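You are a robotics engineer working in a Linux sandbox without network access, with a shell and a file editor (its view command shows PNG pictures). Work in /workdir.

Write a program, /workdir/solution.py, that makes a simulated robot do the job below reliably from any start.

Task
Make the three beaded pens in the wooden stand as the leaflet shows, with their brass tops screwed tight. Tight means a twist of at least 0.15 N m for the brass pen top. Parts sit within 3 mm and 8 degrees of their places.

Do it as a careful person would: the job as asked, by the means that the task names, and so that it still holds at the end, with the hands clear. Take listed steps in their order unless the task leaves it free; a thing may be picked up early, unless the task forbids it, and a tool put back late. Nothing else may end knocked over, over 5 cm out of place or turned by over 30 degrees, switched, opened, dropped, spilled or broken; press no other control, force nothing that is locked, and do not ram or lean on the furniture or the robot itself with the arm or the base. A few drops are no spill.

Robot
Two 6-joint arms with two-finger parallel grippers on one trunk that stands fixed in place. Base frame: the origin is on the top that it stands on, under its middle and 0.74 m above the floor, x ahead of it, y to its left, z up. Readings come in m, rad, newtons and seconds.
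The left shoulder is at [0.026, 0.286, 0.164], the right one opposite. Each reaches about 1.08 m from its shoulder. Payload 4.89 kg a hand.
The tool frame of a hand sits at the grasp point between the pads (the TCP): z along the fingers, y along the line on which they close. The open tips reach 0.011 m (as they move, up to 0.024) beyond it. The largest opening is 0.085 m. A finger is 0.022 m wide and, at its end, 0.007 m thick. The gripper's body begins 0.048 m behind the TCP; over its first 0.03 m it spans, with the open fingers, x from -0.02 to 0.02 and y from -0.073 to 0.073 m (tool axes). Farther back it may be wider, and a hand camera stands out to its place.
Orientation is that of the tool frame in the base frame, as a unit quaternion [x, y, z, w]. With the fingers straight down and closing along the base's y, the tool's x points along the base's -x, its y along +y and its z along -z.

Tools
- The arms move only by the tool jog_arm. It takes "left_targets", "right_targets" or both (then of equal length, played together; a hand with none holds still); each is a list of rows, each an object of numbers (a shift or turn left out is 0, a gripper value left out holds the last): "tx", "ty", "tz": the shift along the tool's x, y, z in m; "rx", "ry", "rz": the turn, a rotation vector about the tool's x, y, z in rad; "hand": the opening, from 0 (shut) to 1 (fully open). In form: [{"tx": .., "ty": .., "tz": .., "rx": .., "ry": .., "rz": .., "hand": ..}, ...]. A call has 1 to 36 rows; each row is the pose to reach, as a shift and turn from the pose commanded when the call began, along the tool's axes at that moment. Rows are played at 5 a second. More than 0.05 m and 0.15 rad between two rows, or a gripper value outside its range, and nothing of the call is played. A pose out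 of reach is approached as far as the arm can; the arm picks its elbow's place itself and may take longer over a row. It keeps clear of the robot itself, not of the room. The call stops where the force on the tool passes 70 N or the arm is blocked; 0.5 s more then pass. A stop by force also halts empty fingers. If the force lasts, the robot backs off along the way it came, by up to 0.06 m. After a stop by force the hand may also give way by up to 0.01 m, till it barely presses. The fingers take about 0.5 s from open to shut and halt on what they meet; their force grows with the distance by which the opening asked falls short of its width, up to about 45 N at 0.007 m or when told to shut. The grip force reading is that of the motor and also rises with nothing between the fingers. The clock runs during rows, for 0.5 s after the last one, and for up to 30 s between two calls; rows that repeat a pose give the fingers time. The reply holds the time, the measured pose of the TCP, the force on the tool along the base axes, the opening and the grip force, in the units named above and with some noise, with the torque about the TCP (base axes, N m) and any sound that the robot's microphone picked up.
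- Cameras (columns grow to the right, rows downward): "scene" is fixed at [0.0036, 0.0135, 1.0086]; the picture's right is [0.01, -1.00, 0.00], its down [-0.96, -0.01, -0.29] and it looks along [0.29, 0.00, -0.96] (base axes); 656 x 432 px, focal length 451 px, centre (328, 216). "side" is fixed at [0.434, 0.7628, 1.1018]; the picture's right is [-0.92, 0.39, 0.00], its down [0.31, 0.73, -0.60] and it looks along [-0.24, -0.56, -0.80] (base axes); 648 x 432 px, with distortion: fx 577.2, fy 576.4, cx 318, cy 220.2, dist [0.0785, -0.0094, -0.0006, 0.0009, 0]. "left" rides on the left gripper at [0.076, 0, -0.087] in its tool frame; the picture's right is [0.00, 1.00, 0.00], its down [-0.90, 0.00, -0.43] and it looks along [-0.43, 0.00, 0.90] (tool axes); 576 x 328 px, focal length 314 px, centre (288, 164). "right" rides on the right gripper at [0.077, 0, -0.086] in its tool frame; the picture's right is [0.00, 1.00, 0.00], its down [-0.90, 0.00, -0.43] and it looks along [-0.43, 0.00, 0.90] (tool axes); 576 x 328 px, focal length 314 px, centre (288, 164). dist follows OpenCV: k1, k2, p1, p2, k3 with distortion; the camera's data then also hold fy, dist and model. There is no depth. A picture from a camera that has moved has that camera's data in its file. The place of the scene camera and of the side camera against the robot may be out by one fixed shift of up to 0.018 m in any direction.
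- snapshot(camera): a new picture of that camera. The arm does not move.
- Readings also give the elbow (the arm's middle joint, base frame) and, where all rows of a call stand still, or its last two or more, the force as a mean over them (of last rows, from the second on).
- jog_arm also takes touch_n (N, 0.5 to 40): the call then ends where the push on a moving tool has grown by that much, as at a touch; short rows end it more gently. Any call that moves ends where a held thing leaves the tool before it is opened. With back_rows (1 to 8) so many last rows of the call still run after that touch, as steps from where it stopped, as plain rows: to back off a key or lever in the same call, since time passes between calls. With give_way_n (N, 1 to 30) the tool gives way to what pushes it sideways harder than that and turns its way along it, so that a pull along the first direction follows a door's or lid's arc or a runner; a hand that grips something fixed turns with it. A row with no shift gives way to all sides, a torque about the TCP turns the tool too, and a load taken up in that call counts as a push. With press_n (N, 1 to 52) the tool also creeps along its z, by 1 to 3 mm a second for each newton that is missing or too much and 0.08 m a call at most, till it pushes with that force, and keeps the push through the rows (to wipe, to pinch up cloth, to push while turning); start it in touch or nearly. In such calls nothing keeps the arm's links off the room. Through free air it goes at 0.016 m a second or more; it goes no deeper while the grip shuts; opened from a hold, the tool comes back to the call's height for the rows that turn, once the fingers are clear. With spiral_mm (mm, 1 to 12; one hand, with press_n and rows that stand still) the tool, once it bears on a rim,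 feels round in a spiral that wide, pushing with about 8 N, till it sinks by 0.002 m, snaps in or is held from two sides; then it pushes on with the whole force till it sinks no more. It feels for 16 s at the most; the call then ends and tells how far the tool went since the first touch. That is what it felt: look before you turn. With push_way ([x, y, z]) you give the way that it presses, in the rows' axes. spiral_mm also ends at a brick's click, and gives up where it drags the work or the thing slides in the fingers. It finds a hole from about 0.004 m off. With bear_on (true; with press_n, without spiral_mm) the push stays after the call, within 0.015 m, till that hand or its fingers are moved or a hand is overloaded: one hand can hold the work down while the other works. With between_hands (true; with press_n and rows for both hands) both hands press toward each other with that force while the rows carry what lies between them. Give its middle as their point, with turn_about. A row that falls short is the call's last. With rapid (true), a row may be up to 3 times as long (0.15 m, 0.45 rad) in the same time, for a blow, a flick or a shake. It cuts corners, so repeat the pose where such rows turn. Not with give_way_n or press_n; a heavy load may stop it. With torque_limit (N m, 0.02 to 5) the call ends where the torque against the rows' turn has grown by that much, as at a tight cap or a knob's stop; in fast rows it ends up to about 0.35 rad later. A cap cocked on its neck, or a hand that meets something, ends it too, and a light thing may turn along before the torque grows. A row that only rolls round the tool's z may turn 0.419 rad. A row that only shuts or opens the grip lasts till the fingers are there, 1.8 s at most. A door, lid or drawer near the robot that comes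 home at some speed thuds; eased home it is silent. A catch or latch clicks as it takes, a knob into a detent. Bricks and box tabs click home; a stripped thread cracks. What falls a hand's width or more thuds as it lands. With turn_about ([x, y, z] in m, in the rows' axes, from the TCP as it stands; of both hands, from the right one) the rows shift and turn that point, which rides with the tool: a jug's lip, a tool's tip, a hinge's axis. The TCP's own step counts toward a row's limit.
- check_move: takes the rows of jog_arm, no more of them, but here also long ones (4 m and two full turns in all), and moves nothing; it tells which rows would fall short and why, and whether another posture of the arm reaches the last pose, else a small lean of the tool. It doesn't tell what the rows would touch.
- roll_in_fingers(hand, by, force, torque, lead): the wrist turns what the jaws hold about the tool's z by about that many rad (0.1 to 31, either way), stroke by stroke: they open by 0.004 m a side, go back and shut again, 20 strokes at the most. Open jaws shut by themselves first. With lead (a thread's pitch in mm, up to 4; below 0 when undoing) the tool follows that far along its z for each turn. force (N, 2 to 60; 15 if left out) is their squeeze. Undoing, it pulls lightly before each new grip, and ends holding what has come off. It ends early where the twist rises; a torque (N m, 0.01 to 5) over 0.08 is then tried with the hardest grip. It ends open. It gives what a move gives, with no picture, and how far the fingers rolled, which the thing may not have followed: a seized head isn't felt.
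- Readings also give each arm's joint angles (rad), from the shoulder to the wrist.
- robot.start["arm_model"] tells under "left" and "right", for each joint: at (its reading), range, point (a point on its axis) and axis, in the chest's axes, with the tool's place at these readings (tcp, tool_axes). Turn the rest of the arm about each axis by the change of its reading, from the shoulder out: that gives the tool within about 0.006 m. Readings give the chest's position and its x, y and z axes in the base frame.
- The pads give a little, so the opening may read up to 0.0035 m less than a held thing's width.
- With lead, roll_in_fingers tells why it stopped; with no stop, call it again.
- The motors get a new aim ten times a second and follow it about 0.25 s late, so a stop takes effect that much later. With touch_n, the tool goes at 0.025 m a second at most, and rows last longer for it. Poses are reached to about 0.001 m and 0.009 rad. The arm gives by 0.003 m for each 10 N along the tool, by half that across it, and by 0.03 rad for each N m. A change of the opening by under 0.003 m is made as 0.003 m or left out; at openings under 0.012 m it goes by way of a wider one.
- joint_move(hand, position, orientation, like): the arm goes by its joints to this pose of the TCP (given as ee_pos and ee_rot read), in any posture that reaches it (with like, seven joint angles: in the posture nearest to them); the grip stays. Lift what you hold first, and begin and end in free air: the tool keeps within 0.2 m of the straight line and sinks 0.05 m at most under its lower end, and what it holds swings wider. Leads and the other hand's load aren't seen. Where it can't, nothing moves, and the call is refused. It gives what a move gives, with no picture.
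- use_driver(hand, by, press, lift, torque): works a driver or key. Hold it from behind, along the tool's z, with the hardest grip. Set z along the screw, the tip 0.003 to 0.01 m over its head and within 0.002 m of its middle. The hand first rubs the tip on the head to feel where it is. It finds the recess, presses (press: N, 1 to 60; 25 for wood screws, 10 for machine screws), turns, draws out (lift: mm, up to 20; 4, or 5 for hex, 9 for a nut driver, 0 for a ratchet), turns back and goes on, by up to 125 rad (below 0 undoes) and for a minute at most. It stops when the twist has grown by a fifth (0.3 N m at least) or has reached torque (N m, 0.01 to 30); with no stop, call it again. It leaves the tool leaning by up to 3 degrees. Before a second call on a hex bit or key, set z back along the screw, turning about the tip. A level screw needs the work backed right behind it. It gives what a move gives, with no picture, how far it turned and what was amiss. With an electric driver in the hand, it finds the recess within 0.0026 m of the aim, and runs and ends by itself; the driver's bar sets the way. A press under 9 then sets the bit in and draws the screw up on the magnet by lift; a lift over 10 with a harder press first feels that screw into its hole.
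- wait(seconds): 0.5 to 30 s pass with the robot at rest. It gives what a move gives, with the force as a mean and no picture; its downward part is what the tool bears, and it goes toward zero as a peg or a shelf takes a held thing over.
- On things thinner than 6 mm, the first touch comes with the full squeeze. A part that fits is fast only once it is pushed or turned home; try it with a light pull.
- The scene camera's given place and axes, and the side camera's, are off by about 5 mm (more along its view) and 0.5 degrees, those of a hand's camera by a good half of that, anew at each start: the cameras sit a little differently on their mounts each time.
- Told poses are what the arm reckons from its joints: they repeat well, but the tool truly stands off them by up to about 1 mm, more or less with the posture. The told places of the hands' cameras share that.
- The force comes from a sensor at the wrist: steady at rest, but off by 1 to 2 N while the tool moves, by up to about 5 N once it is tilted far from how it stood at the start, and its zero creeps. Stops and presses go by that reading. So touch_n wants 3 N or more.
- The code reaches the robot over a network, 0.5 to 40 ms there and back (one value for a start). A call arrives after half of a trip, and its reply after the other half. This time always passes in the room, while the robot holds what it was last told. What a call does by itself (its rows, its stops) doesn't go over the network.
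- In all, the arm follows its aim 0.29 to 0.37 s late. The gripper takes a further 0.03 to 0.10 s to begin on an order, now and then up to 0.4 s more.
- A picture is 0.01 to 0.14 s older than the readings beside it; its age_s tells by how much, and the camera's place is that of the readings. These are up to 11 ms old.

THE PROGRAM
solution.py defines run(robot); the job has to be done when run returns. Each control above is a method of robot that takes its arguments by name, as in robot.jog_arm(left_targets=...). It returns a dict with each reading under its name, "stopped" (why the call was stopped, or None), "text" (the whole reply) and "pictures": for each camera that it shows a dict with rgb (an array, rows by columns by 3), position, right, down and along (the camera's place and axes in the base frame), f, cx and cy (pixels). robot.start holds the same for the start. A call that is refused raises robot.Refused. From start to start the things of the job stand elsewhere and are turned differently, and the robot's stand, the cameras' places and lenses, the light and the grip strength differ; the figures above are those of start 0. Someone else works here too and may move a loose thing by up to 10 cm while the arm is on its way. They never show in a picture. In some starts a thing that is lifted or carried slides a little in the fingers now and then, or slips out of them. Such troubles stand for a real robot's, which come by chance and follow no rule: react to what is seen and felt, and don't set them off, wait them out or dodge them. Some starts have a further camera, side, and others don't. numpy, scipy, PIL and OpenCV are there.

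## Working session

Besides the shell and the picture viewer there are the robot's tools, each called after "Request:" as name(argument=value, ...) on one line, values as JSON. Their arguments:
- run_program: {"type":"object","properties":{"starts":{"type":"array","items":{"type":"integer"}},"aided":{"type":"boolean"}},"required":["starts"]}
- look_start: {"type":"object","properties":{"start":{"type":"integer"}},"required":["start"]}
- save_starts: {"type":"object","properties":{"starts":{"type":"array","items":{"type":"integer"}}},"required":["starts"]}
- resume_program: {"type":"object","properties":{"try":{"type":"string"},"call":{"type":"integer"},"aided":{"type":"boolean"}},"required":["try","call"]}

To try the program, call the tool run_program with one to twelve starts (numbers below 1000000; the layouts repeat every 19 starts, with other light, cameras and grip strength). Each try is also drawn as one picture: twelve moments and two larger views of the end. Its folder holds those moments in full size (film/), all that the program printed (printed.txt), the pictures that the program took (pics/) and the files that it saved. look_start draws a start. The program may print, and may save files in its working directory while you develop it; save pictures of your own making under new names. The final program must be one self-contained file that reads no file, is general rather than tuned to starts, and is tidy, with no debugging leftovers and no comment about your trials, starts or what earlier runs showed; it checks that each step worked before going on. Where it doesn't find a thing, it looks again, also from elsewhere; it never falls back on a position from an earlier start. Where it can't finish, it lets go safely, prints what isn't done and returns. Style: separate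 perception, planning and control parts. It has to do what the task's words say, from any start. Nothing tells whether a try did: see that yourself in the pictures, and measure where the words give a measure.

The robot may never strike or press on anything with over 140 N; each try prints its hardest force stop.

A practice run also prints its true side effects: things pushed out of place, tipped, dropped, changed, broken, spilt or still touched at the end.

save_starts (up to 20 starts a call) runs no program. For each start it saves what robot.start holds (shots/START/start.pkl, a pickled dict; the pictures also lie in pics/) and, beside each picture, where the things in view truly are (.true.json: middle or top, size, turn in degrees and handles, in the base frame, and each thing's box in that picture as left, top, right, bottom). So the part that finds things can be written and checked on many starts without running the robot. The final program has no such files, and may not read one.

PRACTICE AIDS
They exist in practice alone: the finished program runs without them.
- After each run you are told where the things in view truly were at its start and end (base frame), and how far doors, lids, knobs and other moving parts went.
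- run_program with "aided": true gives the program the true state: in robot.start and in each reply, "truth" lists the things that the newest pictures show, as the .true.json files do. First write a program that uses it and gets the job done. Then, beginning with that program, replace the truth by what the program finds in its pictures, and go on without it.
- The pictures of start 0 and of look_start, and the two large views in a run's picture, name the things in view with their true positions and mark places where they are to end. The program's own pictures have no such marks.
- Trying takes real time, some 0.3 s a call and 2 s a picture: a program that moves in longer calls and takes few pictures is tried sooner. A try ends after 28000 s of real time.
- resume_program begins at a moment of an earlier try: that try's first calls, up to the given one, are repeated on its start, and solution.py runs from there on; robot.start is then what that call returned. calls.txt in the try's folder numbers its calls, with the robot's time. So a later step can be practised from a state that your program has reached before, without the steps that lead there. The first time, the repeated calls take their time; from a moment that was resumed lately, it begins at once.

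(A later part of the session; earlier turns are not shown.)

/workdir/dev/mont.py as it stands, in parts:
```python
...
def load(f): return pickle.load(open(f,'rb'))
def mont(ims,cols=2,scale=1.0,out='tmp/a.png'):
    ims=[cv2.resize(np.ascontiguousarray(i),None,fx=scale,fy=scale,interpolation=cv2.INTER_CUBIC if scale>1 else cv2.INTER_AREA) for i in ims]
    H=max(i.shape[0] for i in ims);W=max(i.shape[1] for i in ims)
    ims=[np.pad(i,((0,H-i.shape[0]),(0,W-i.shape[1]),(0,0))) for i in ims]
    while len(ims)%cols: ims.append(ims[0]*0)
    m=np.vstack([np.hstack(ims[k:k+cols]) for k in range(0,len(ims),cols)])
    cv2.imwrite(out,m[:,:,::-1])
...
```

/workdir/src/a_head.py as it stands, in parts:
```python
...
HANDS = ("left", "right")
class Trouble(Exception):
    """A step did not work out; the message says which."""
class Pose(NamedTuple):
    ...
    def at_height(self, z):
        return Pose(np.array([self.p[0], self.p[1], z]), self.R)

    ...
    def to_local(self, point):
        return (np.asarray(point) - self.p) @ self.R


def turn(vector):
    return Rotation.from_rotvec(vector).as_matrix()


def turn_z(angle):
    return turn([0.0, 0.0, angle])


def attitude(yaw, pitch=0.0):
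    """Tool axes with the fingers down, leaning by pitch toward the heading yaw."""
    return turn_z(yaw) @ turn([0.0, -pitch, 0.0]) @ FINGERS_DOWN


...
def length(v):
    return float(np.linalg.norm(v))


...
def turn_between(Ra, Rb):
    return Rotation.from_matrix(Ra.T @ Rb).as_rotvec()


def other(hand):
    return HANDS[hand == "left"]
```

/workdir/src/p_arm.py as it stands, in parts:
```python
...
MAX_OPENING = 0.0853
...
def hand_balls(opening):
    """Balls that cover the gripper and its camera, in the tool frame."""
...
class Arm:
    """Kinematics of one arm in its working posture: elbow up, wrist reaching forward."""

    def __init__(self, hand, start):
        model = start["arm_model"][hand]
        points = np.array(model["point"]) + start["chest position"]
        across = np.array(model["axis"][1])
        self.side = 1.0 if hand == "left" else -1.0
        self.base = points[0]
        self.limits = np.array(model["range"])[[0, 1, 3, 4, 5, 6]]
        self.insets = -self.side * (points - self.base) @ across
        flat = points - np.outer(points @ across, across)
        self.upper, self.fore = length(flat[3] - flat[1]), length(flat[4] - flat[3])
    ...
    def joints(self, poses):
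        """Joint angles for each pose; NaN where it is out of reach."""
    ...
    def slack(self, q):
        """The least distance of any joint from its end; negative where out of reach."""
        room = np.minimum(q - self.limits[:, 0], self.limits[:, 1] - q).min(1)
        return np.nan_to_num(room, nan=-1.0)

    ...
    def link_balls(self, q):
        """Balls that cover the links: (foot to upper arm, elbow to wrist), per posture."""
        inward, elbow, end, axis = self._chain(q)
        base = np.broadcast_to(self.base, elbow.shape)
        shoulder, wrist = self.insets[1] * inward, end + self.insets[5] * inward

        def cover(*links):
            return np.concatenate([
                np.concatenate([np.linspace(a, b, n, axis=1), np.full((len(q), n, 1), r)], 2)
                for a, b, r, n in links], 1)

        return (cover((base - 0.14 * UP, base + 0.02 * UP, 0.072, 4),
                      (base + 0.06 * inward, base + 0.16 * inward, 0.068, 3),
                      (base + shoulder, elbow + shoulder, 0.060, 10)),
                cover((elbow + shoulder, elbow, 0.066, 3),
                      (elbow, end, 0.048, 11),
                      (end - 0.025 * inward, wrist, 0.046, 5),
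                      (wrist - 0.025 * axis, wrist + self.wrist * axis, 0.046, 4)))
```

```bash
cd /workdir; df -h . | tail -1; cat > src/q_path.py <<'EOF'
# =============================================================================
# Planning: clear paths
# =============================================================================

@dataclass
class Obstacles:
    """Boxes (pose, half sizes) and rods (end, end, radius) on the table top."""
    boxes: list = field(default_factory=list)
    rods: list = field(default_factory=list)

    def gaps(self, balls):
        """For each ball, its distance to the nearest obstacle."""
        centres = balls[..., :3]
        gap = np.full(centres.shape[:-1], np.inf)
        for pose, half in self.boxes:
            beyond = np.abs(pose.to_local(centres)) - half
            outside = np.linalg.norm(np.maximum(beyond, 0), axis=-1)
            gap = np.minimum(gap, outside + np.minimum(beyond.max(-1), 0))
        for a, b, radius in self.rods:
            rel, span = centres - a, np.subtract(b, a)
            share = np.clip(rel @ span / max(span @ span, 1e-12), 0, 1)
            gap = np.minimum(gap, np.linalg.norm(rel - share[..., None] * span, axis=-1) - radius)
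        return gap - balls[..., 3]


TRUNK = Obstacles(
    boxes=[(Pose(np.array([-0.02, 0.0, 0.095]), np.eye(3)), np.array([0.10, 0.028, 0.02]))],
    rods=[((0.0, 0.0, 0.0), (0.0, 0.0, 0.04), 0.052), ((0.0, 0.0, 0.1), (-0.22, 0.0, 1.0), 0.026)])


class HandState(NamedTuple):
    """What a hand is like: where, how far open, and balls that cover its load (tool frame)."""
    pose: Pose
    opening: float
    load: np.ndarray = np.empty((0, 4))


def ball_gaps(a, b):
    """Per posture, the least gap between two sets of balls."""
    square = ((a[..., :3] ** 2).sum(-1)[:, :, None] + (b[..., :3] ** 2).sum(-1)[:, None, :]
              - 2 * a[..., :3] @ b[..., :3].transpose(0, 2, 1))
    return (np.sqrt(np.maximum(square, 0)) - a[:, :, None, 3] - b[:, None, :, 3]).min((1, 2))


def carried(balls, poses):
    """Tool-frame balls at each of the poses."""
    P, R = np.array([q.p for q in poses]), np.array([q.R for q in poses])
    centres = P[:, None] + balls[:, :3] @ R.transpose(0, 2, 1)
    return np.concatenate([centres, np.broadcast_to(balls[:, 3:], centres.shape[:2] + (1,))], 2)


def line(a, b, step=0.015, twist=0.1):
    """Poses on the straight way from a to b, both included."""
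    vector = turn_between(a.R, b.R)
    count = int(max(length(b.p - a.p) / step, length(vector) / twist)) + 2
    return [Pose(a.p + s * (b.p - a.p), a.R @ turn(s * vector)) for s in np.linspace(0, 1, count)]


class Room:
    """The free room of one arm, given the obstacles and where the other arm stands."""
    TRAVEL_HEIGHTS = (0.0, 0.09, 0.15, 0.21, 0.27, 0.33, 0.40, 0.48)
    TRAVEL_MARGIN = 0.014
    ROBOT_MARGIN = 0.004
    JOINT_MARGIN = 0.04

    def __init__(self, arms, hand, state, partner, obstacles):
        self.arm, self.obstacles = arms[hand], obstacles
        self.hand = np.vstack([hand_balls(state.opening), state.load])
        mate = arms[other(hand)]
        mate_hand = np.vstack([hand_balls(partner.opening), partner.load])
        self.mate = np.concatenate([*mate.link_balls(mate.joints([partner.pose])),
                                    carried(mate_hand, [partner.pose])], 1)

    def gaps(self, poses):
        """Per pose: the gap to the things on the table, and the gap within the robot.

        The second is negative where the pose is out of the joints' reach.
        """
        q = self.arm.joints(poses)
        inner, outer = self.arm.link_balls(np.nan_to_num(q))
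        hand = carried(self.hand, poses)
        moving = np.concatenate([hand, outer], 1)
        whole = np.concatenate([moving, inner], 1)
        things = np.minimum(self.obstacles.gaps(whole).min(1), (outer[..., 2] - outer[..., 3]).min(1))
        robot = np.min([
            ball_gaps(np.concatenate([hand, outer[:, -6:]], 1), inner),
            ball_gaps(hand[:, self.hand[:, 2] > -0.2], outer[:, 3:13]),
            ball_gaps(whole, self.mate), TRUNK.gaps(whole).min(1)], axis=0)
        return things, np.where(self.arm.slack(q) > self.JOINT_MARGIN, robot, -1.0)

    def clearance(self, poses):
        """The least gap to the things along a path; -1 where the arm cannot follow it."""
        things, robot = self.gaps(poses)
        jump = np.abs(np.diff(self.arm.joints(poses), axis=0)).max(initial=0)
        return float(things.min()) if robot.min() > self.ROBOT_MARGIN and jump < 1 else -1.0

    def _swing(self, a, b):
        """The way from a to b with every joint turning evenly."""
        qa, qb = self.arm.joints([a, b])
        if self.arm.slack(np.array([qa, qb])).min() < 0:
            return None
        count = int(np.abs((qb - qa) * [3, 3, 3, 1, 1, 1]).max() / 0.1) + 2
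        return self.arm.poses(np.linspace(qa, qb, count))

    def _passable(self, leg):
        """Whether a leg keeps the margins, or at least all the room that its ends have."""
        things, robot = self.gaps(leg)
        return (things.min() >= min(self.TRAVEL_MARGIN, things[0] - 0.001, things[-1] - 0.001)
                and robot[1:].min() >= min(self.ROBOT_MARGIN, max(robot[0] - 0.001, -0.02)))

    def routes(self, start, goal):
        """Ways from start to goal as lists of legs (up, across, down), the lowest first."""
        tried = set()
        for height in self.TRAVEL_HEIGHTS:
            za, zb = max(start.p[2], height), max(goal.p[2], height)
            if (za, zb) in tried:
                continue
            tried.add((za, zb))
            a, b = start.at_height(za), goal.at_height(zb)
            across = self._swing(a, b)
            if across is None or not self._passable(across):
                continue
            rise = [line(start, a)] if za > start.p[2] else []
            sink = [line(b, goal)] if zb > goal.p[2] else []
            if all(self._passable(leg) for leg in rise + sink):
                yield rise + [across] + sink


def timed(leg, step, twist):
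    """The poses of a leg at the rows' beat: at most step and twist a row, eased at both ends."""
    cost = np.cumsum([0] + [max(length(b.p - a.p) / step, length(turn_between(a.R, b.R)) / twist, 1e-6)
                            for a, b in zip(leg, leg[1:])])
    rows = np.arange(int(cost[-1]) + 3)
    speed = np.minimum(1, np.minimum(rows + 1, rows[::-1] + 0.4) / 2.2)
    marks = np.cumsum(speed) / speed.sum() * cost[-1]
    poses = []
    for at in np.interp(marks, cost, np.arange(len(leg))):
        k = min(int(at), len(leg) - 2)
        a, b, s = leg[k], leg[k + 1], at - k
        poses.append(Pose(a.p + s * (b.p - a.p), a.R @ turn(s * turn_between(a.R, b.R))))
    return poses


EOF
cat > src/r_rig.py <<'EOF'
# =============================================================================
# Control: the robot's calls
# =============================================================================

def as_rows(start, poses):
    """Poses as rows of jog_arm: shifts and turns from start, along its axes."""
    rows, last = [], np.zeros(3)
    for pose in poses:
        vector = turn_between(start.R, pose.R)
        if length(vector - last) > np.pi:
            vector = vector * (1 - 2 * np.pi / length(vector))
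        last = vector
        values = map(float, [*start.to_local(pose.p), *vector])
        rows.append(dict(zip(("tx", "ty", "tz", "rx", "ry", "rz"), values)))
    return rows


class Rig:
    """The robot, with its latest readings."""
    MAX_ROWS = 36

    def __init__(self, robot):
        self.robot, self.reading = robot, robot.start
        self.arms = {hand: Arm(hand, robot.start) for hand in HANDS}
        self.loads = {hand: np.empty((0, 4)) for hand in HANDS}

    def pose(self, hand):
        return Pose(np.array(self.reading[hand + "_ee_pos"], float),
                    Rotation.from_quat(self.reading[hand + "_ee_rot"]).as_matrix())

    def opening(self, hand):
        return self.reading[hand + "_opening"]

    def force(self, hand):
        return np.array(self.reading[hand + "_contact_force"])

    def torque(self, hand):
        return np.array(self.reading[hand + "_torque"])

    def state(self, hand):
        return HandState(self.pose(hand), self.opening(hand), self.loads[hand])

    def jog(self, hand, rows, **options):
        """Play rows; returns why the call stopped early, or None."""
        try:
            self.reading = self.robot.jog_arm(**{hand + "_targets": rows}, **options)
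        except self.robot.Refused as refusal:
            raise Trouble(f"the {hand} arm refused a move: {refusal}") from refusal
        return self.reading["stopped"]

    def play(self, hand, poses, opening=None, **options):
        """Move through poses, one a row; returns why the move stopped early, or None."""
        calls = -(-len(poses) // self.MAX_ROWS)
        for part in np.array_split(np.arange(len(poses)), calls):
            rows = as_rows(self.pose(hand), [poses[i] for i in part])
            if opening is not None:
                rows[0]["hand"] = min(opening / MAX_OPENING, 1.0)
            stopped = self.jog(hand, rows, **options)
            if stopped:
                return stopped
        return None

    def follow(self, hand, legs, step=0.04, twist=0.13, **options):
        poses = [pose for leg in legs for pose in timed(leg, step, twist)]
        return self.play(hand, poses + poses[-1:], **options)

    def slide(self, hand, goal, step=0.02, **options):
        """Go straight to goal."""
        return self.follow(hand, [line(self.pose(hand), goal)], step, **options)

    def grip(self, hand, opening):
        self.jog(hand, [{"hand": min(opening / MAX_OPENING, 1.0)}])
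        return self.opening(hand)

    def agrees(self, hand, poses):
        """Whether the robot itself finds that the arm can pass through these poses."""
        picks = np.unique(np.linspace(0, len(poses) - 1, self.MAX_ROWS).astype(int))
        rows = as_rows(self.pose(hand), [poses[i] for i in picks])
        try:
            return "fall short" not in self.robot.check_move(**{hand + "_targets": rows})["text"]
        except self.robot.Refused:
            return False

    def picture(self, hand):
        return self.robot.snapshot(camera=hand)["pictures"][hand]


EOF
cat > dev/rec.py <<'EOF'


# ---- dev recorder ----
import pickle as _pk, time as _tm, traceback as _tb
_L=open('log.txt','w')
def log(*a):
    print(*a,file=_L); _L.flush()
class _Rec:
    def __init__(s,r):
        s._r=r; s.Refused=r.Refused; s.start=dict(r.start); s.f=open('rec.pkl','wb'); s.n=0; s.truth=None
        s._save('start',{},s.start)
    def _save(s,name,kw,rep):
        d=dict(rep)
        if d.get('truth'): s.truth=d['truth']['things']
        d['pictures']={c:{**p,'rgb':cv2.imencode('.png',p['rgb'])[1]} for c,p in rep.get('pictures',{}).items() if name!='start'}
        _pk.dump((name,kw,d),s.f); s.f.flush()
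    def __getattr__(s,name):
        fn=getattr(s._r,name)
        def call(**kw):
            s.n+=1
            try: rep=fn(**kw)
            except s.Refused as e:
                _pk.dump((name,kw,str(e)),s.f); log('REFUSED',name,e); raise
            s._save(name,kw,rep); return rep
        return call
EOF
cat > dev/e10.py <<'EOF'
def run(robot):
    robot=_Rec(robot); rig=Rig(robot)
    T={}
    for x in robot.truth:
        n=x['name']
        while n in T: n+='+'
        T[n]=x
    px,py,_=T['blue beadable pen']['centre']
    obs=Obstacles(boxes=[(Pose(np.array([0.3,0,0.0]),np.eye(3)),np.array([0.2,0.5,0.001])),(Pose(np.array([px+0.19,py+0.27,0.125]),turn([0,0.5,0])),np.array([0.015,0.24,0.15]))])
    for n,t in T.items():
        c=np.array(t['centre'])
        if 'beadable' in n: obs.rods.append((c*[1,1,0],c*[1,1,1.9],0.006))
        if 'stand' in n: obs.boxes.append((Pose(c,turn_z(np.radians(t['yaw']))),np.array([0.1,0.035,0.023])))
    def go(h,goal):
        room=Room(rig.arms,h,rig.state(h),rig.state(other(h)),obs)
        if room.clearance([goal])<0.003: return False
        for legs in room.routes(rig.pose(h),goal):
            if rig.agrees(h,sum(legs,[])):
                s=rig.follow(h,legs); log(h,goal.p.round(3),len(legs),s,(1000*(rig.pose(h).p-goal.p)).round(1)); return True
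            log('disagree',h,goal.p)
        log('no route',h,goal.p); return False
    for h in HANDS: rig.slide(h,rig.pose(h).at_height(0.36),0.04)
    park=lambda h:Pose(np.array([0.40,0.40*rig.arms[h].side,0.36]),attitude(0))
    for h in HANDS: go(h,park(h))
    for h in HANDS:
        s=rig.arms[h].side
        for y in (0.38,0.20,0.02):
            go(h,Pose(np.array([0.31,s*y,0.32]),attitude(s*np.pi/2))); rig.picture(h)
        if h=='left':
            R=attitude(0,0.45)
            go(h,Pose(np.array([px-0.07,py+0.27,0.36])-R@[0.076,0,-0.087],R)); rig.picture(h)
        # close pairs
        rng=np.random.default_rng(int(px*1e4+abs(py)*1e3+robot.start['left_ee_pos'][0]*1e4))
        names=[n for n,t in T.items() if ('bead' in n.split() or 'top' in n) and t['centre'][1]*s>0]
        tilted=[n for n in names if 0<T[n]['tilt']<180 or ('top' in n and T[n]['tilt'])]
        rest=[n for n in rng.permutation(names) if n not in tilted]
        for n in tilted+rest[:3 if s>0 else 1]:
            c=np.array(T[n]['centre'])
            for yaw0 in rng.permutation(np.arange(12))*np.pi/6:
                goals=[Pose(c+[0,0,0.052],attitude(yaw0+d)) for d in (0,1.0)]
                room=Room(rig.arms,h,rig.state(h),rig.state(other(h)),obs)
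                if room.clearance(line(*goals))>0.01:
                    for g in goals:
                        if go(h,g): rig.picture(h); log('CLOSE',robot.n,n)
                    break
            else: log('unreachable',n,c)
        go(h,park(h))
EOF
cat src/a_head.py src/p_arm.py src/q_path.py src/r_rig.py dev/rec.py dev/e10.py > solution.py
```

```text
/dev/vda        252G  1.6G   80G   2% /
```

Request:
run_program(starts=[16], aided=true)

```text
start 16: the program crashed; ended at 0 s after 0 calls; force stops 0; side effects: none; picture: runs/012_start16/film.png
truly, at the start (base frame, m): wooden pen stand middle [0.195, -0.032, 0.02], turned -19.0 degrees; red round bead middle [0.2, 0.28, 0.021], turned -90.0 degrees; white disc bead middle [0.255, 0.22, 0.018], turned -90.0 degrees; green faceted bead middle [0.095, 0.27, 0.007], turned -4.0 degrees; gold beadable pen middle [0.24, -0.3, 0.075], turned -90.0 degrees; teal faceted bead middle [0.113, 0.087, 0.007], turned 168.0 degrees; blue round bead middle [0.074, 0.17, 0.008], turned 45.0 degrees; orange disc bead middle [0.255, 0.28, 0.018], turned -90.0 degrees; pink beadable pen middle [0.24, -0.18, 0.075], turned -90.0 degrees; yellow disc bead middle [0.145, 0.28, 0.018], turned -90.0 degrees; purple faceted bead middle [0.339, 0.306, 0.007], turned -143.0 degrees; pink round bead middle [0.215, 0.225, 0.016], turned 51.0 degrees; blue beadable pen middle [0.24, -0.24, 0.075], turned -90.0 degrees; brass pen top middle [0.055, -0.232, 0.008], turned 50.0 degrees; brass pen top middle [0.229, -0.27, 0.016], turned 122.0 degrees; brass pen top middle [0.163, -0.189, 0.017], turned 110.0 degrees
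truly, at the end (base frame, m): wooden pen stand middle [0.195, -0.032, 0.02], turned -19.0 degrees; red round bead middle [0.2, 0.28, 0.021], turned -90.0 degrees; white disc bead middle [0.255, 0.22, 0.018], turned -90.0 degrees; green faceted bead middle [0.095, 0.27, 0.007], turned -4.0 degrees; gold beadable pen middle [0.24, -0.3, 0.075], turned -90.0 degrees; teal faceted bead middle [0.113, 0.087, 0.007], turned 168.0 degrees; blue round bead middle [0.074, 0.17, 0.008], turned 45.0 degrees; orange disc bead middle [0.255, 0.28, 0.018], turned -90.0 degrees; pink beadable pen middle [0.24, -0.18, 0.075], turned -90.0 degrees; yellow disc bead middle [0.145, 0.28, 0.018], turned -90.0 degrees; purple faceted bead middle [0.339, 0.306, 0.007], turned -143.0 degrees; pink round bead middle [0.215, 0.225, 0.016], turned 51.0 degrees; blue beadable pen middle [0.24, -0.24, 0.075], turned -90.0 degrees; brass pen top middle [0.055, -0.232, 0.008], turned 50.0 degrees; brass pen top middle [0.229, -0.27, 0.016], turned 122.0 degrees; brass pen top middle [0.163, -0.189, 0.017], turned 110.0 degrees
Traceback (most recent call last):
  File "solution.py", line 474, in run
    robot=_Rec(robot); rig=Rig(robot)
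  File "solution.py", line 458, in __init__
    s._save('start',{},s.start)
    ~~~~~~~^^^^^^^^^^^^^^^^^^^^
  File "solution.py", line 461, in _save
    if d.get('truth'): s.truth=d['truth']['things']
                               ~~~~~~~~~~^^^^^^^^^^
TypeError: list indices must be integers or slices, not str
```

```bash
cd /workdir; cat > dev/rp.py <<'EOF'
import pickle,cv2,numpy as np
def records(run):
    out=[]
    with open(run+'/rec.pkl','rb') as f:
        while True:
            try: out.append(pickle.load(f))
            except EOFError: return out
def pic(rep):
    c,p=next(iter(rep['pictures'].items()))
    return c,{**p,'rgb':cv2.imdecode(p['rgb'],1)}
def shots(run):
    out=[]
    for i,(n,kw,rep) in enumerate(records(run)):
        if n=='snapshot':
            c,p=pic(rep); out.append((i,c,p,rep))
    return out
EOF
cut -c1-120 runs/012_start16/log.txt | head -40; python3 - <<'EOF'
import sys; sys.path.insert(0,'dev')
from mont import *; from rp import *
S=shots('runs/012_start16'); print(list(S[0][3]))
mont([s[2]['rgb'] for s in S[:4]+S[4:6]+[x for x in S if x[1]=='right'][:3]],3,1)
EOF
```

```text
Traceback (most recent call last):
  File "<stdin>", line 3, in <module>
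IndexError: list index out of range
```

View /workdir/tmp/a.png

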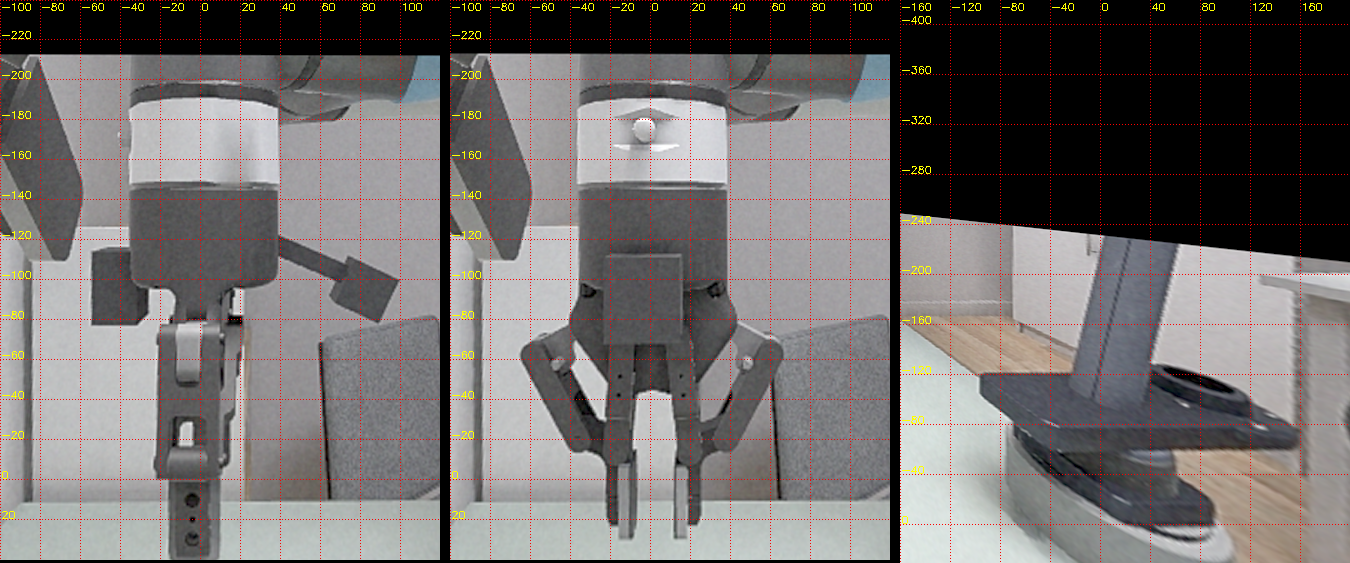

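```bash
cd /workdir; sed -i "s/d\['truth'\]\['things'\]/d['truth']/" dev/rec.py; cat src/a_head.py src/p_arm.py src/q_path.py src/r_rig.py dev/rec.py dev/e10.py > solution.py
```

```text
(no output)
```

Request:
run_program(starts=[16], aided=true)

```text
start 16: the program ran to its end; ended at 4 s after 9 calls; force stops 0; side effects: none; picture: runs/013_start16/film.png
truly, at the start (base frame, m): wooden pen stand middle [0.195, -0.032, 0.02], turned -19.0 degrees; red round bead middle [0.2, 0.28, 0.021], turned -90.0 degrees; white disc bead middle [0.255, 0.22, 0.018], turned -90.0 degrees; green faceted bead middle [0.095, 0.27, 0.007], turned -4.0 degrees; gold beadable pen middle [0.24, -0.3, 0.075], turned -90.0 degrees; teal faceted bead middle [0.113, 0.087, 0.007], turned 168.0 degrees; blue round bead middle [0.074, 0.17, 0.008], turned 45.0 degrees; orange disc bead middle [0.255, 0.28, 0.018], turned -90.0 degrees; pink beadable pen middle [0.24, -0.18, 0.075], turned -90.0 degrees; yellow disc bead middle [0.145, 0.28, 0.018], turned -90.0 degrees; purple faceted bead middle [0.339, 0.306, 0.007], turned -143.0 degrees; pink round bead middle [0.215, 0.225, 0.016], turned 51.0 degrees; blue beadable pen middle [0.24, -0.24, 0.075], turned -90.0 degrees; brass pen top middle [0.055, -0.232, 0.008], turned 50.0 degrees; brass pen top middle [0.229, -0.27, 0.016], turned 122.0 degrees; brass pen top middle [0.163, -0.189, 0.017], turned 110.0 degrees
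truly, at the end (base frame, m): wooden pen stand middle [0.195, -0.032, 0.02], turned -19.0 degrees; red round bead middle [0.2, 0.28, 0.021], turned -90.0 degrees; white disc bead middle [0.255, 0.22, 0.018], turned -90.0 degrees; green faceted bead middle [0.095, 0.27, 0.007], turned -4.0 degrees; gold beadable pen middle [0.24, -0.3, 0.075], turned -90.0 degrees; teal faceted bead middle [0.113, 0.087, 0.007], turned 168.0 degrees; blue round bead middle [0.074, 0.17, 0.008], turned 45.0 degrees; orange disc bead middle [0.255, 0.28, 0.018], turned -90.0 degrees; pink beadable pen middle [0.24, -0.18, 0.075], turned -90.0 degrees; yellow disc bead middle [0.145, 0.28, 0.018], turned -90.0 degrees; purple faceted bead middle [0.339, 0.306, 0.007], turned -143.0 degrees; pink round bead middle [0.215, 0.225, 0.016], turned 51.0 degrees; blue beadable pen middle [0.24, -0.24, 0.075], turned -90.0 degrees; brass pen top middle [0.055, -0.232, 0.008], turned 50.0 degrees; brass pen top middle [0.229, -0.27, 0.016], turned 122.0 degrees; brass pen top middle [0.163, -0.189, 0.017], turned 110.0 degrees
```

```bash
cd /workdir; cut -c1-120 runs/013_start16/log.txt | head -40; rm tmp/a.png; python3 - <<'EOF'
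import sys; sys.path.insert(0,'dev')
from mont import *; from rp import *
S=shots('runs/013_start16'); print(list(S[0][3]))
mont([s[2]['rgb'] for s in S[:4]+S[4:6]+[x for x in S if x[1]=='right'][:3]],3,1)
EOF
```

```text
unreachable red round bead [0.2   0.28  0.021]
unreachable pink round bead [0.215 0.225 0.016]
unreachable teal faceted bead [0.113 0.087 0.007]
unreachable brass pen top++ [ 0.163 -0.189  0.017]
unreachable brass pen top [ 0.055 -0.232  0.008]
['stopped', 'text', 'taken', 'truth', 'pictures']
```

View /workdir/tmp/a.png

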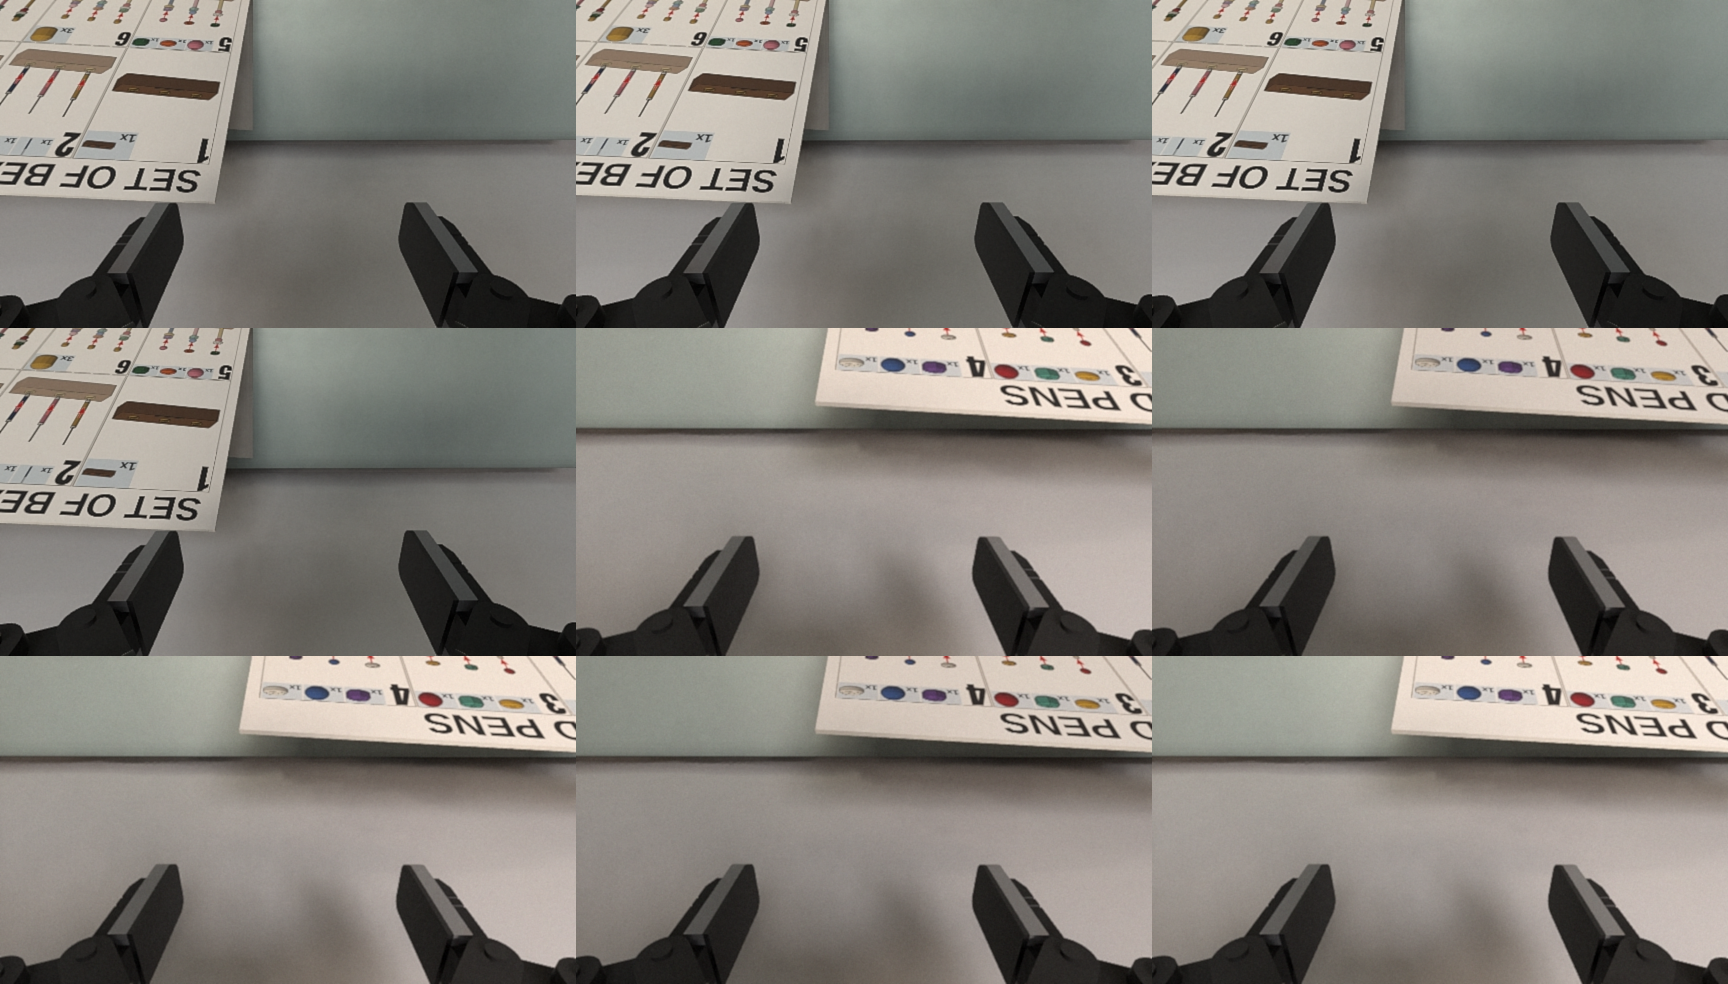

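```bash
cd /workdir; cat src/a_head.py src/p_arm.py src/q_path.py > tmp/t.py; cat >> tmp/t.py <<'EOF'
import pickle,glob
st=pickle.load(open('shots/0/start.pkl','rb'))
arms={h:Arm(h,st) for h in HANDS}
mate=HandState(Pose(np.array([0.4,-0.4,0.36]),attitude(0)),0.085)
for P in [Pose(np.array([0.4,0.4,0.36]),attitude(0)),Pose(np.array([0.2234,0.2727,0.1]),attitude(0)),Pose(np.array([0.31,0.38,0.32]),attitude(1.57)),Pose(np.array([0.2151,-0.0305,0.0721]),attitude(np.radians(-115),np.radians(55)))]:
    r=Room(arms,'left',HandState(P,0.085),mate,Obstacles())
    q=r.arm.joints([P]); inner,outer=r.arm.link_balls(q); hand=carried(r.hand,[P])
    print(r.gaps([P]),ball_gaps(hand,inner),ball_gaps(outer[:,-6:],inner),ball_gaps(hand[:, r.hand[:, 2] > -0.2], outer[:, 3:13]))
EOF
python3 tmp/t.py
```

```text
(array([0.48493747]), array([0.11076563])) [0.25336765] [0.24641632] [0.11076563]
(array([0.294]), array([0.00763607])) [0.00763607] [0.05372402] [0.11569405]
(array([0.42538961]), array([0.09941054])) [0.15356935] [0.21715932] [0.10996646]
(array([0.1584539]), array([0.07483732])) [0.20473797] [0.08772582] [0.14015505]
```

```bash
cd /workdir; python3 - <<'EOF'
import re
s=open('src/q_path.py').read()
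s=s.replace("""        moving = np.concatenate([hand, outer], 1)
        whole = np.concatenate([moving, inner], 1)
""","""        whole = np.concatenate([hand, outer, inner[:, Arm.FOOT_BALLS:]], 1)
""").replace("ROBOT_MARGIN = 0.004","ROBOT_MARGIN = 0.008")
open('src/q_path.py','w').write(s)
s=open('src/p_arm.py').read()
s=s.replace('''wrist reaching forward."""

''','''wrist reaching forward."""
    FOOT_BALLS = 4

''').replace("0.072, 4)","0.072, self.FOOT_BALLS)").replace("base + 0.16 * inward","base + 0.15 * inward")
open('src/p_arm.py','w').write(s)
EOF
cat src/a_head.py src/p_arm.py src/q_path.py src/r_rig.py dev/rec.py dev/e10.py > solution.py
```

```text
(no output)
```

Request:
run_program(starts=[16], aided=true)

```text
start 16: the program ran to its end; ended at 53 s after 43 calls; force stops 0; side effects: none; picture: runs/014_start16/film.png
truly, at the start (base frame, m): wooden pen stand middle [0.195, -0.032, 0.02], turned -19.0 degrees; red round bead middle [0.2, 0.28, 0.021], turned -90.0 degrees; white disc bead middle [0.255, 0.22, 0.018], turned -90.0 degrees; green faceted bead middle [0.095, 0.27, 0.007], turned -4.0 degrees; gold beadable pen middle [0.24, -0.3, 0.075], turned -90.0 degrees; teal faceted bead middle [0.113, 0.087, 0.007], turned 168.0 degrees; blue round bead middle [0.074, 0.17, 0.008], turned 45.0 degrees; orange disc bead middle [0.255, 0.28, 0.018], turned -90.0 degrees; pink beadable pen middle [0.24, -0.18, 0.075], turned -90.0 degrees; yellow disc bead middle [0.145, 0.28, 0.018], turned -90.0 degrees; purple faceted bead middle [0.339, 0.306, 0.007], turned -143.0 degrees; pink round bead middle [0.215, 0.225, 0.016], turned 51.0 degrees; blue beadable pen middle [0.24, -0.24, 0.075], turned -90.0 degrees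; brass pen top middle [0.055, -0.232, 0.008], turned 50.0 degrees; brass pen top middle [0.229, -0.27, 0.016], turned 122.0 degrees; brass pen top middle [0.163, -0.189, 0.017], turned 110.0 degrees
truly, at the end (base frame, m): wooden pen stand middle [0.195, -0.032, 0.02], turned -19.0 degrees; red round bead middle [0.2, 0.28, 0.021], turned -90.0 degrees; white disc bead middle [0.255, 0.22, 0.018], turned -90.0 degrees; green faceted bead middle [0.095, 0.27, 0.007], turned -4.0 degrees; gold beadable pen middle [0.24, -0.3, 0.075], turned -90.0 degrees; teal faceted bead middle [0.113, 0.087, 0.007], turned 168.0 degrees; blue round bead middle [0.074, 0.17, 0.008], turned 45.0 degrees; orange disc bead middle [0.255, 0.28, 0.018], turned -90.0 degrees; pink beadable pen middle [0.24, -0.18, 0.075], turned -90.0 degrees; yellow disc bead middle [0.145, 0.28, 0.018], turned -90.0 degrees; purple faceted bead middle [0.339, 0.306, 0.007], turned -143.0 degrees; pink round bead middle [0.215, 0.225, 0.016], turned 51.0 degrees; blue beadable pen middle [0.24, -0.24, 0.075], turned -90.0 degrees; brass pen top middle [0.055, -0.232, 0.008], turned 50.0 degrees; brass pen top middle [0.229, -0.27, 0.016], turned 122.0 degrees; brass pen top middle [0.163, -0.189, 0.017], turned 110.0 degrees
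```

```bash
cd /workdir; cut -c1-120 runs/014_start16/log.txt | head -40; rm tmp/a.png; python3 - <<'EOF'
import sys; sys.path.insert(0,'dev')
from mont import *; from rp import *
S=shots('runs/014_start16')
mont([s[2]['rgb'] for s in S[:4]+S[4:6]+[x for x in S if x[1]=='right'][:3]],3,1)
EOF
```

```text
left [0.4  0.4  0.36] 1 None [-0.1  0.4 -0.8]
right [ 0.4  -0.4   0.36] 1 None [-0.6 -0.4 -0.4]
left [0.31 0.38 0.32] 1 None [-0.2  0.   0.5]
left [0.31 0.2  0.32] 1 None [ 1.1 -0.5 -0.6]
left [0.31 0.02 0.32] 1 None [ 0.6  0.4 -0.4]
left [0.276 0.03  0.315] 1 None [-0.2  0.1  0.1]
unreachable red round bead [0.2   0.28  0.021]
left [0.215 0.225 0.068] 1 None [-1.2  0.5  0.6]
CLOSE 21 pink round bead
left [0.215 0.225 0.068] 1 None [ 0.1 -0.6  0.4]
CLOSE 24 pink round bead
left [0.113 0.087 0.059] 1 None [-0.1  0.7 -1.2]
CLOSE 27 teal faceted bead
left [0.113 0.087 0.059] 1 None [-0.1  0.4 -0.2]
CLOSE 30 teal faceted bead
left [0.4  0.4  0.36] 1 None [-0.3  0.5 -0.4]
right [ 0.31 -0.38  0.32] 1 None [ 0.2  0.  -0.4]
right [ 0.31 -0.2   0.32] 1 None [ 0.5 -0.3  1. ]
right [ 0.31 -0.02  0.32] 1 None [0.9 0.7 0. ]
unreachable brass pen top++ [ 0.163 -0.189  0.017]
unreachable brass pen top [ 0.055 -0.232  0.008]
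right [ 0.4  -0.4   0.36] 1 None [1.1 0.1 1.1]
```

View /workdir/tmp/a.png

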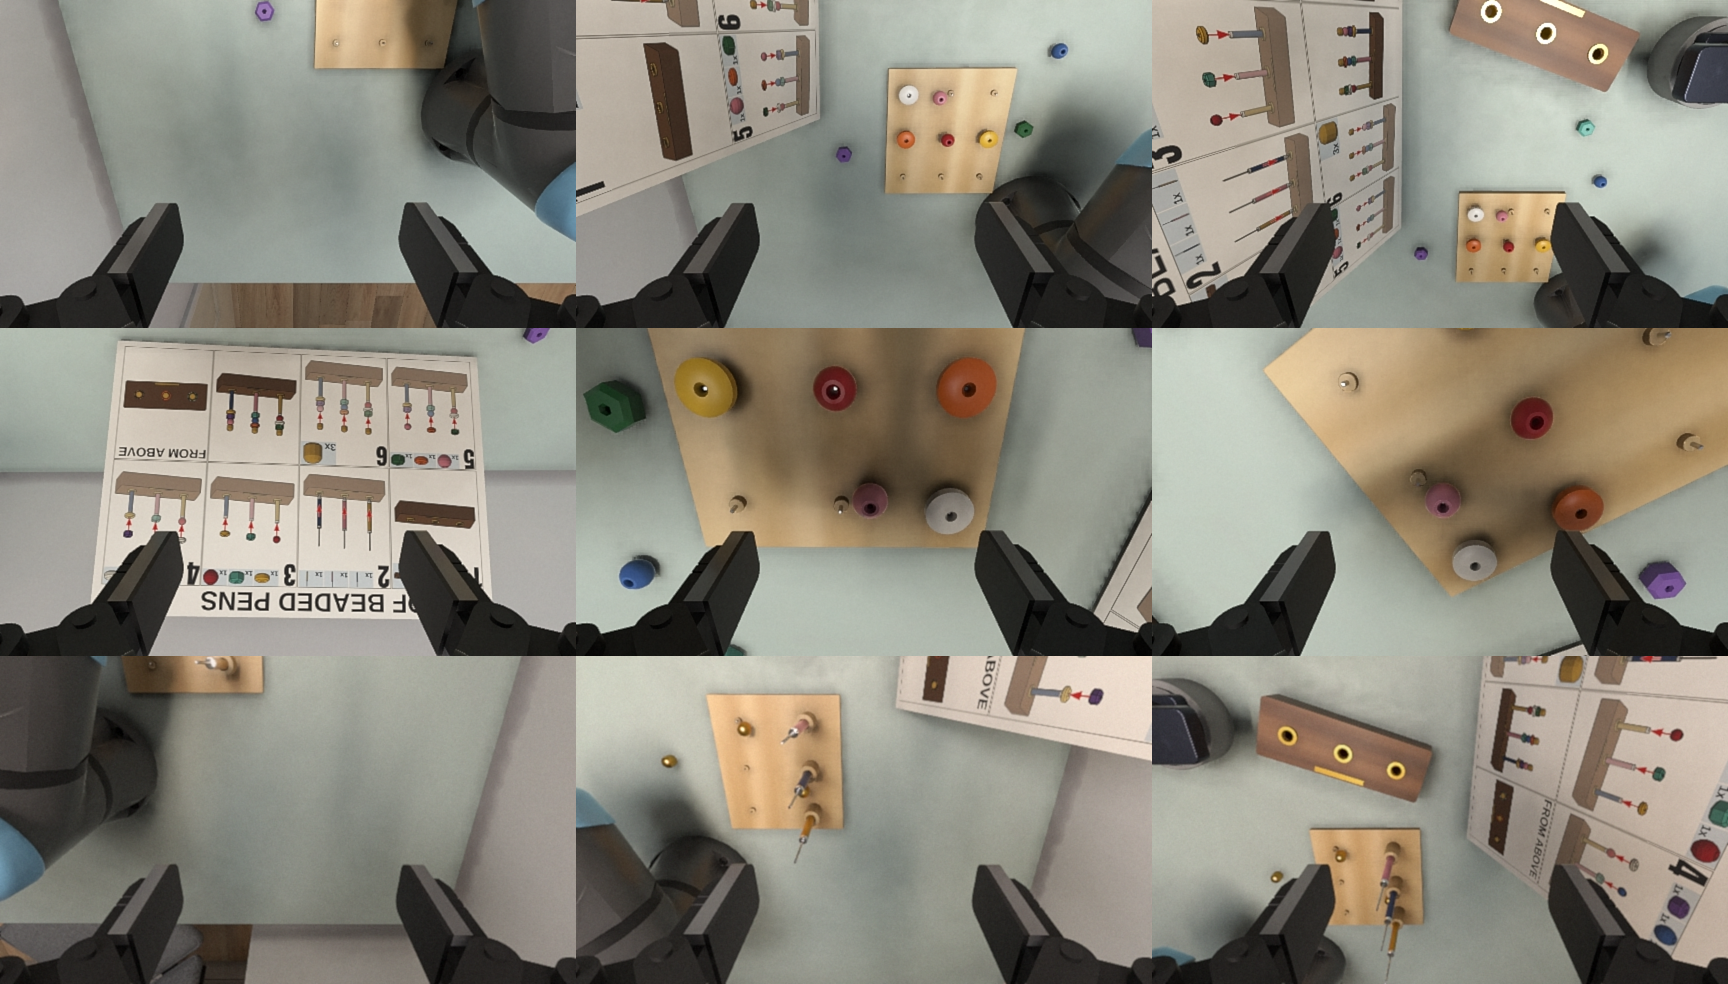

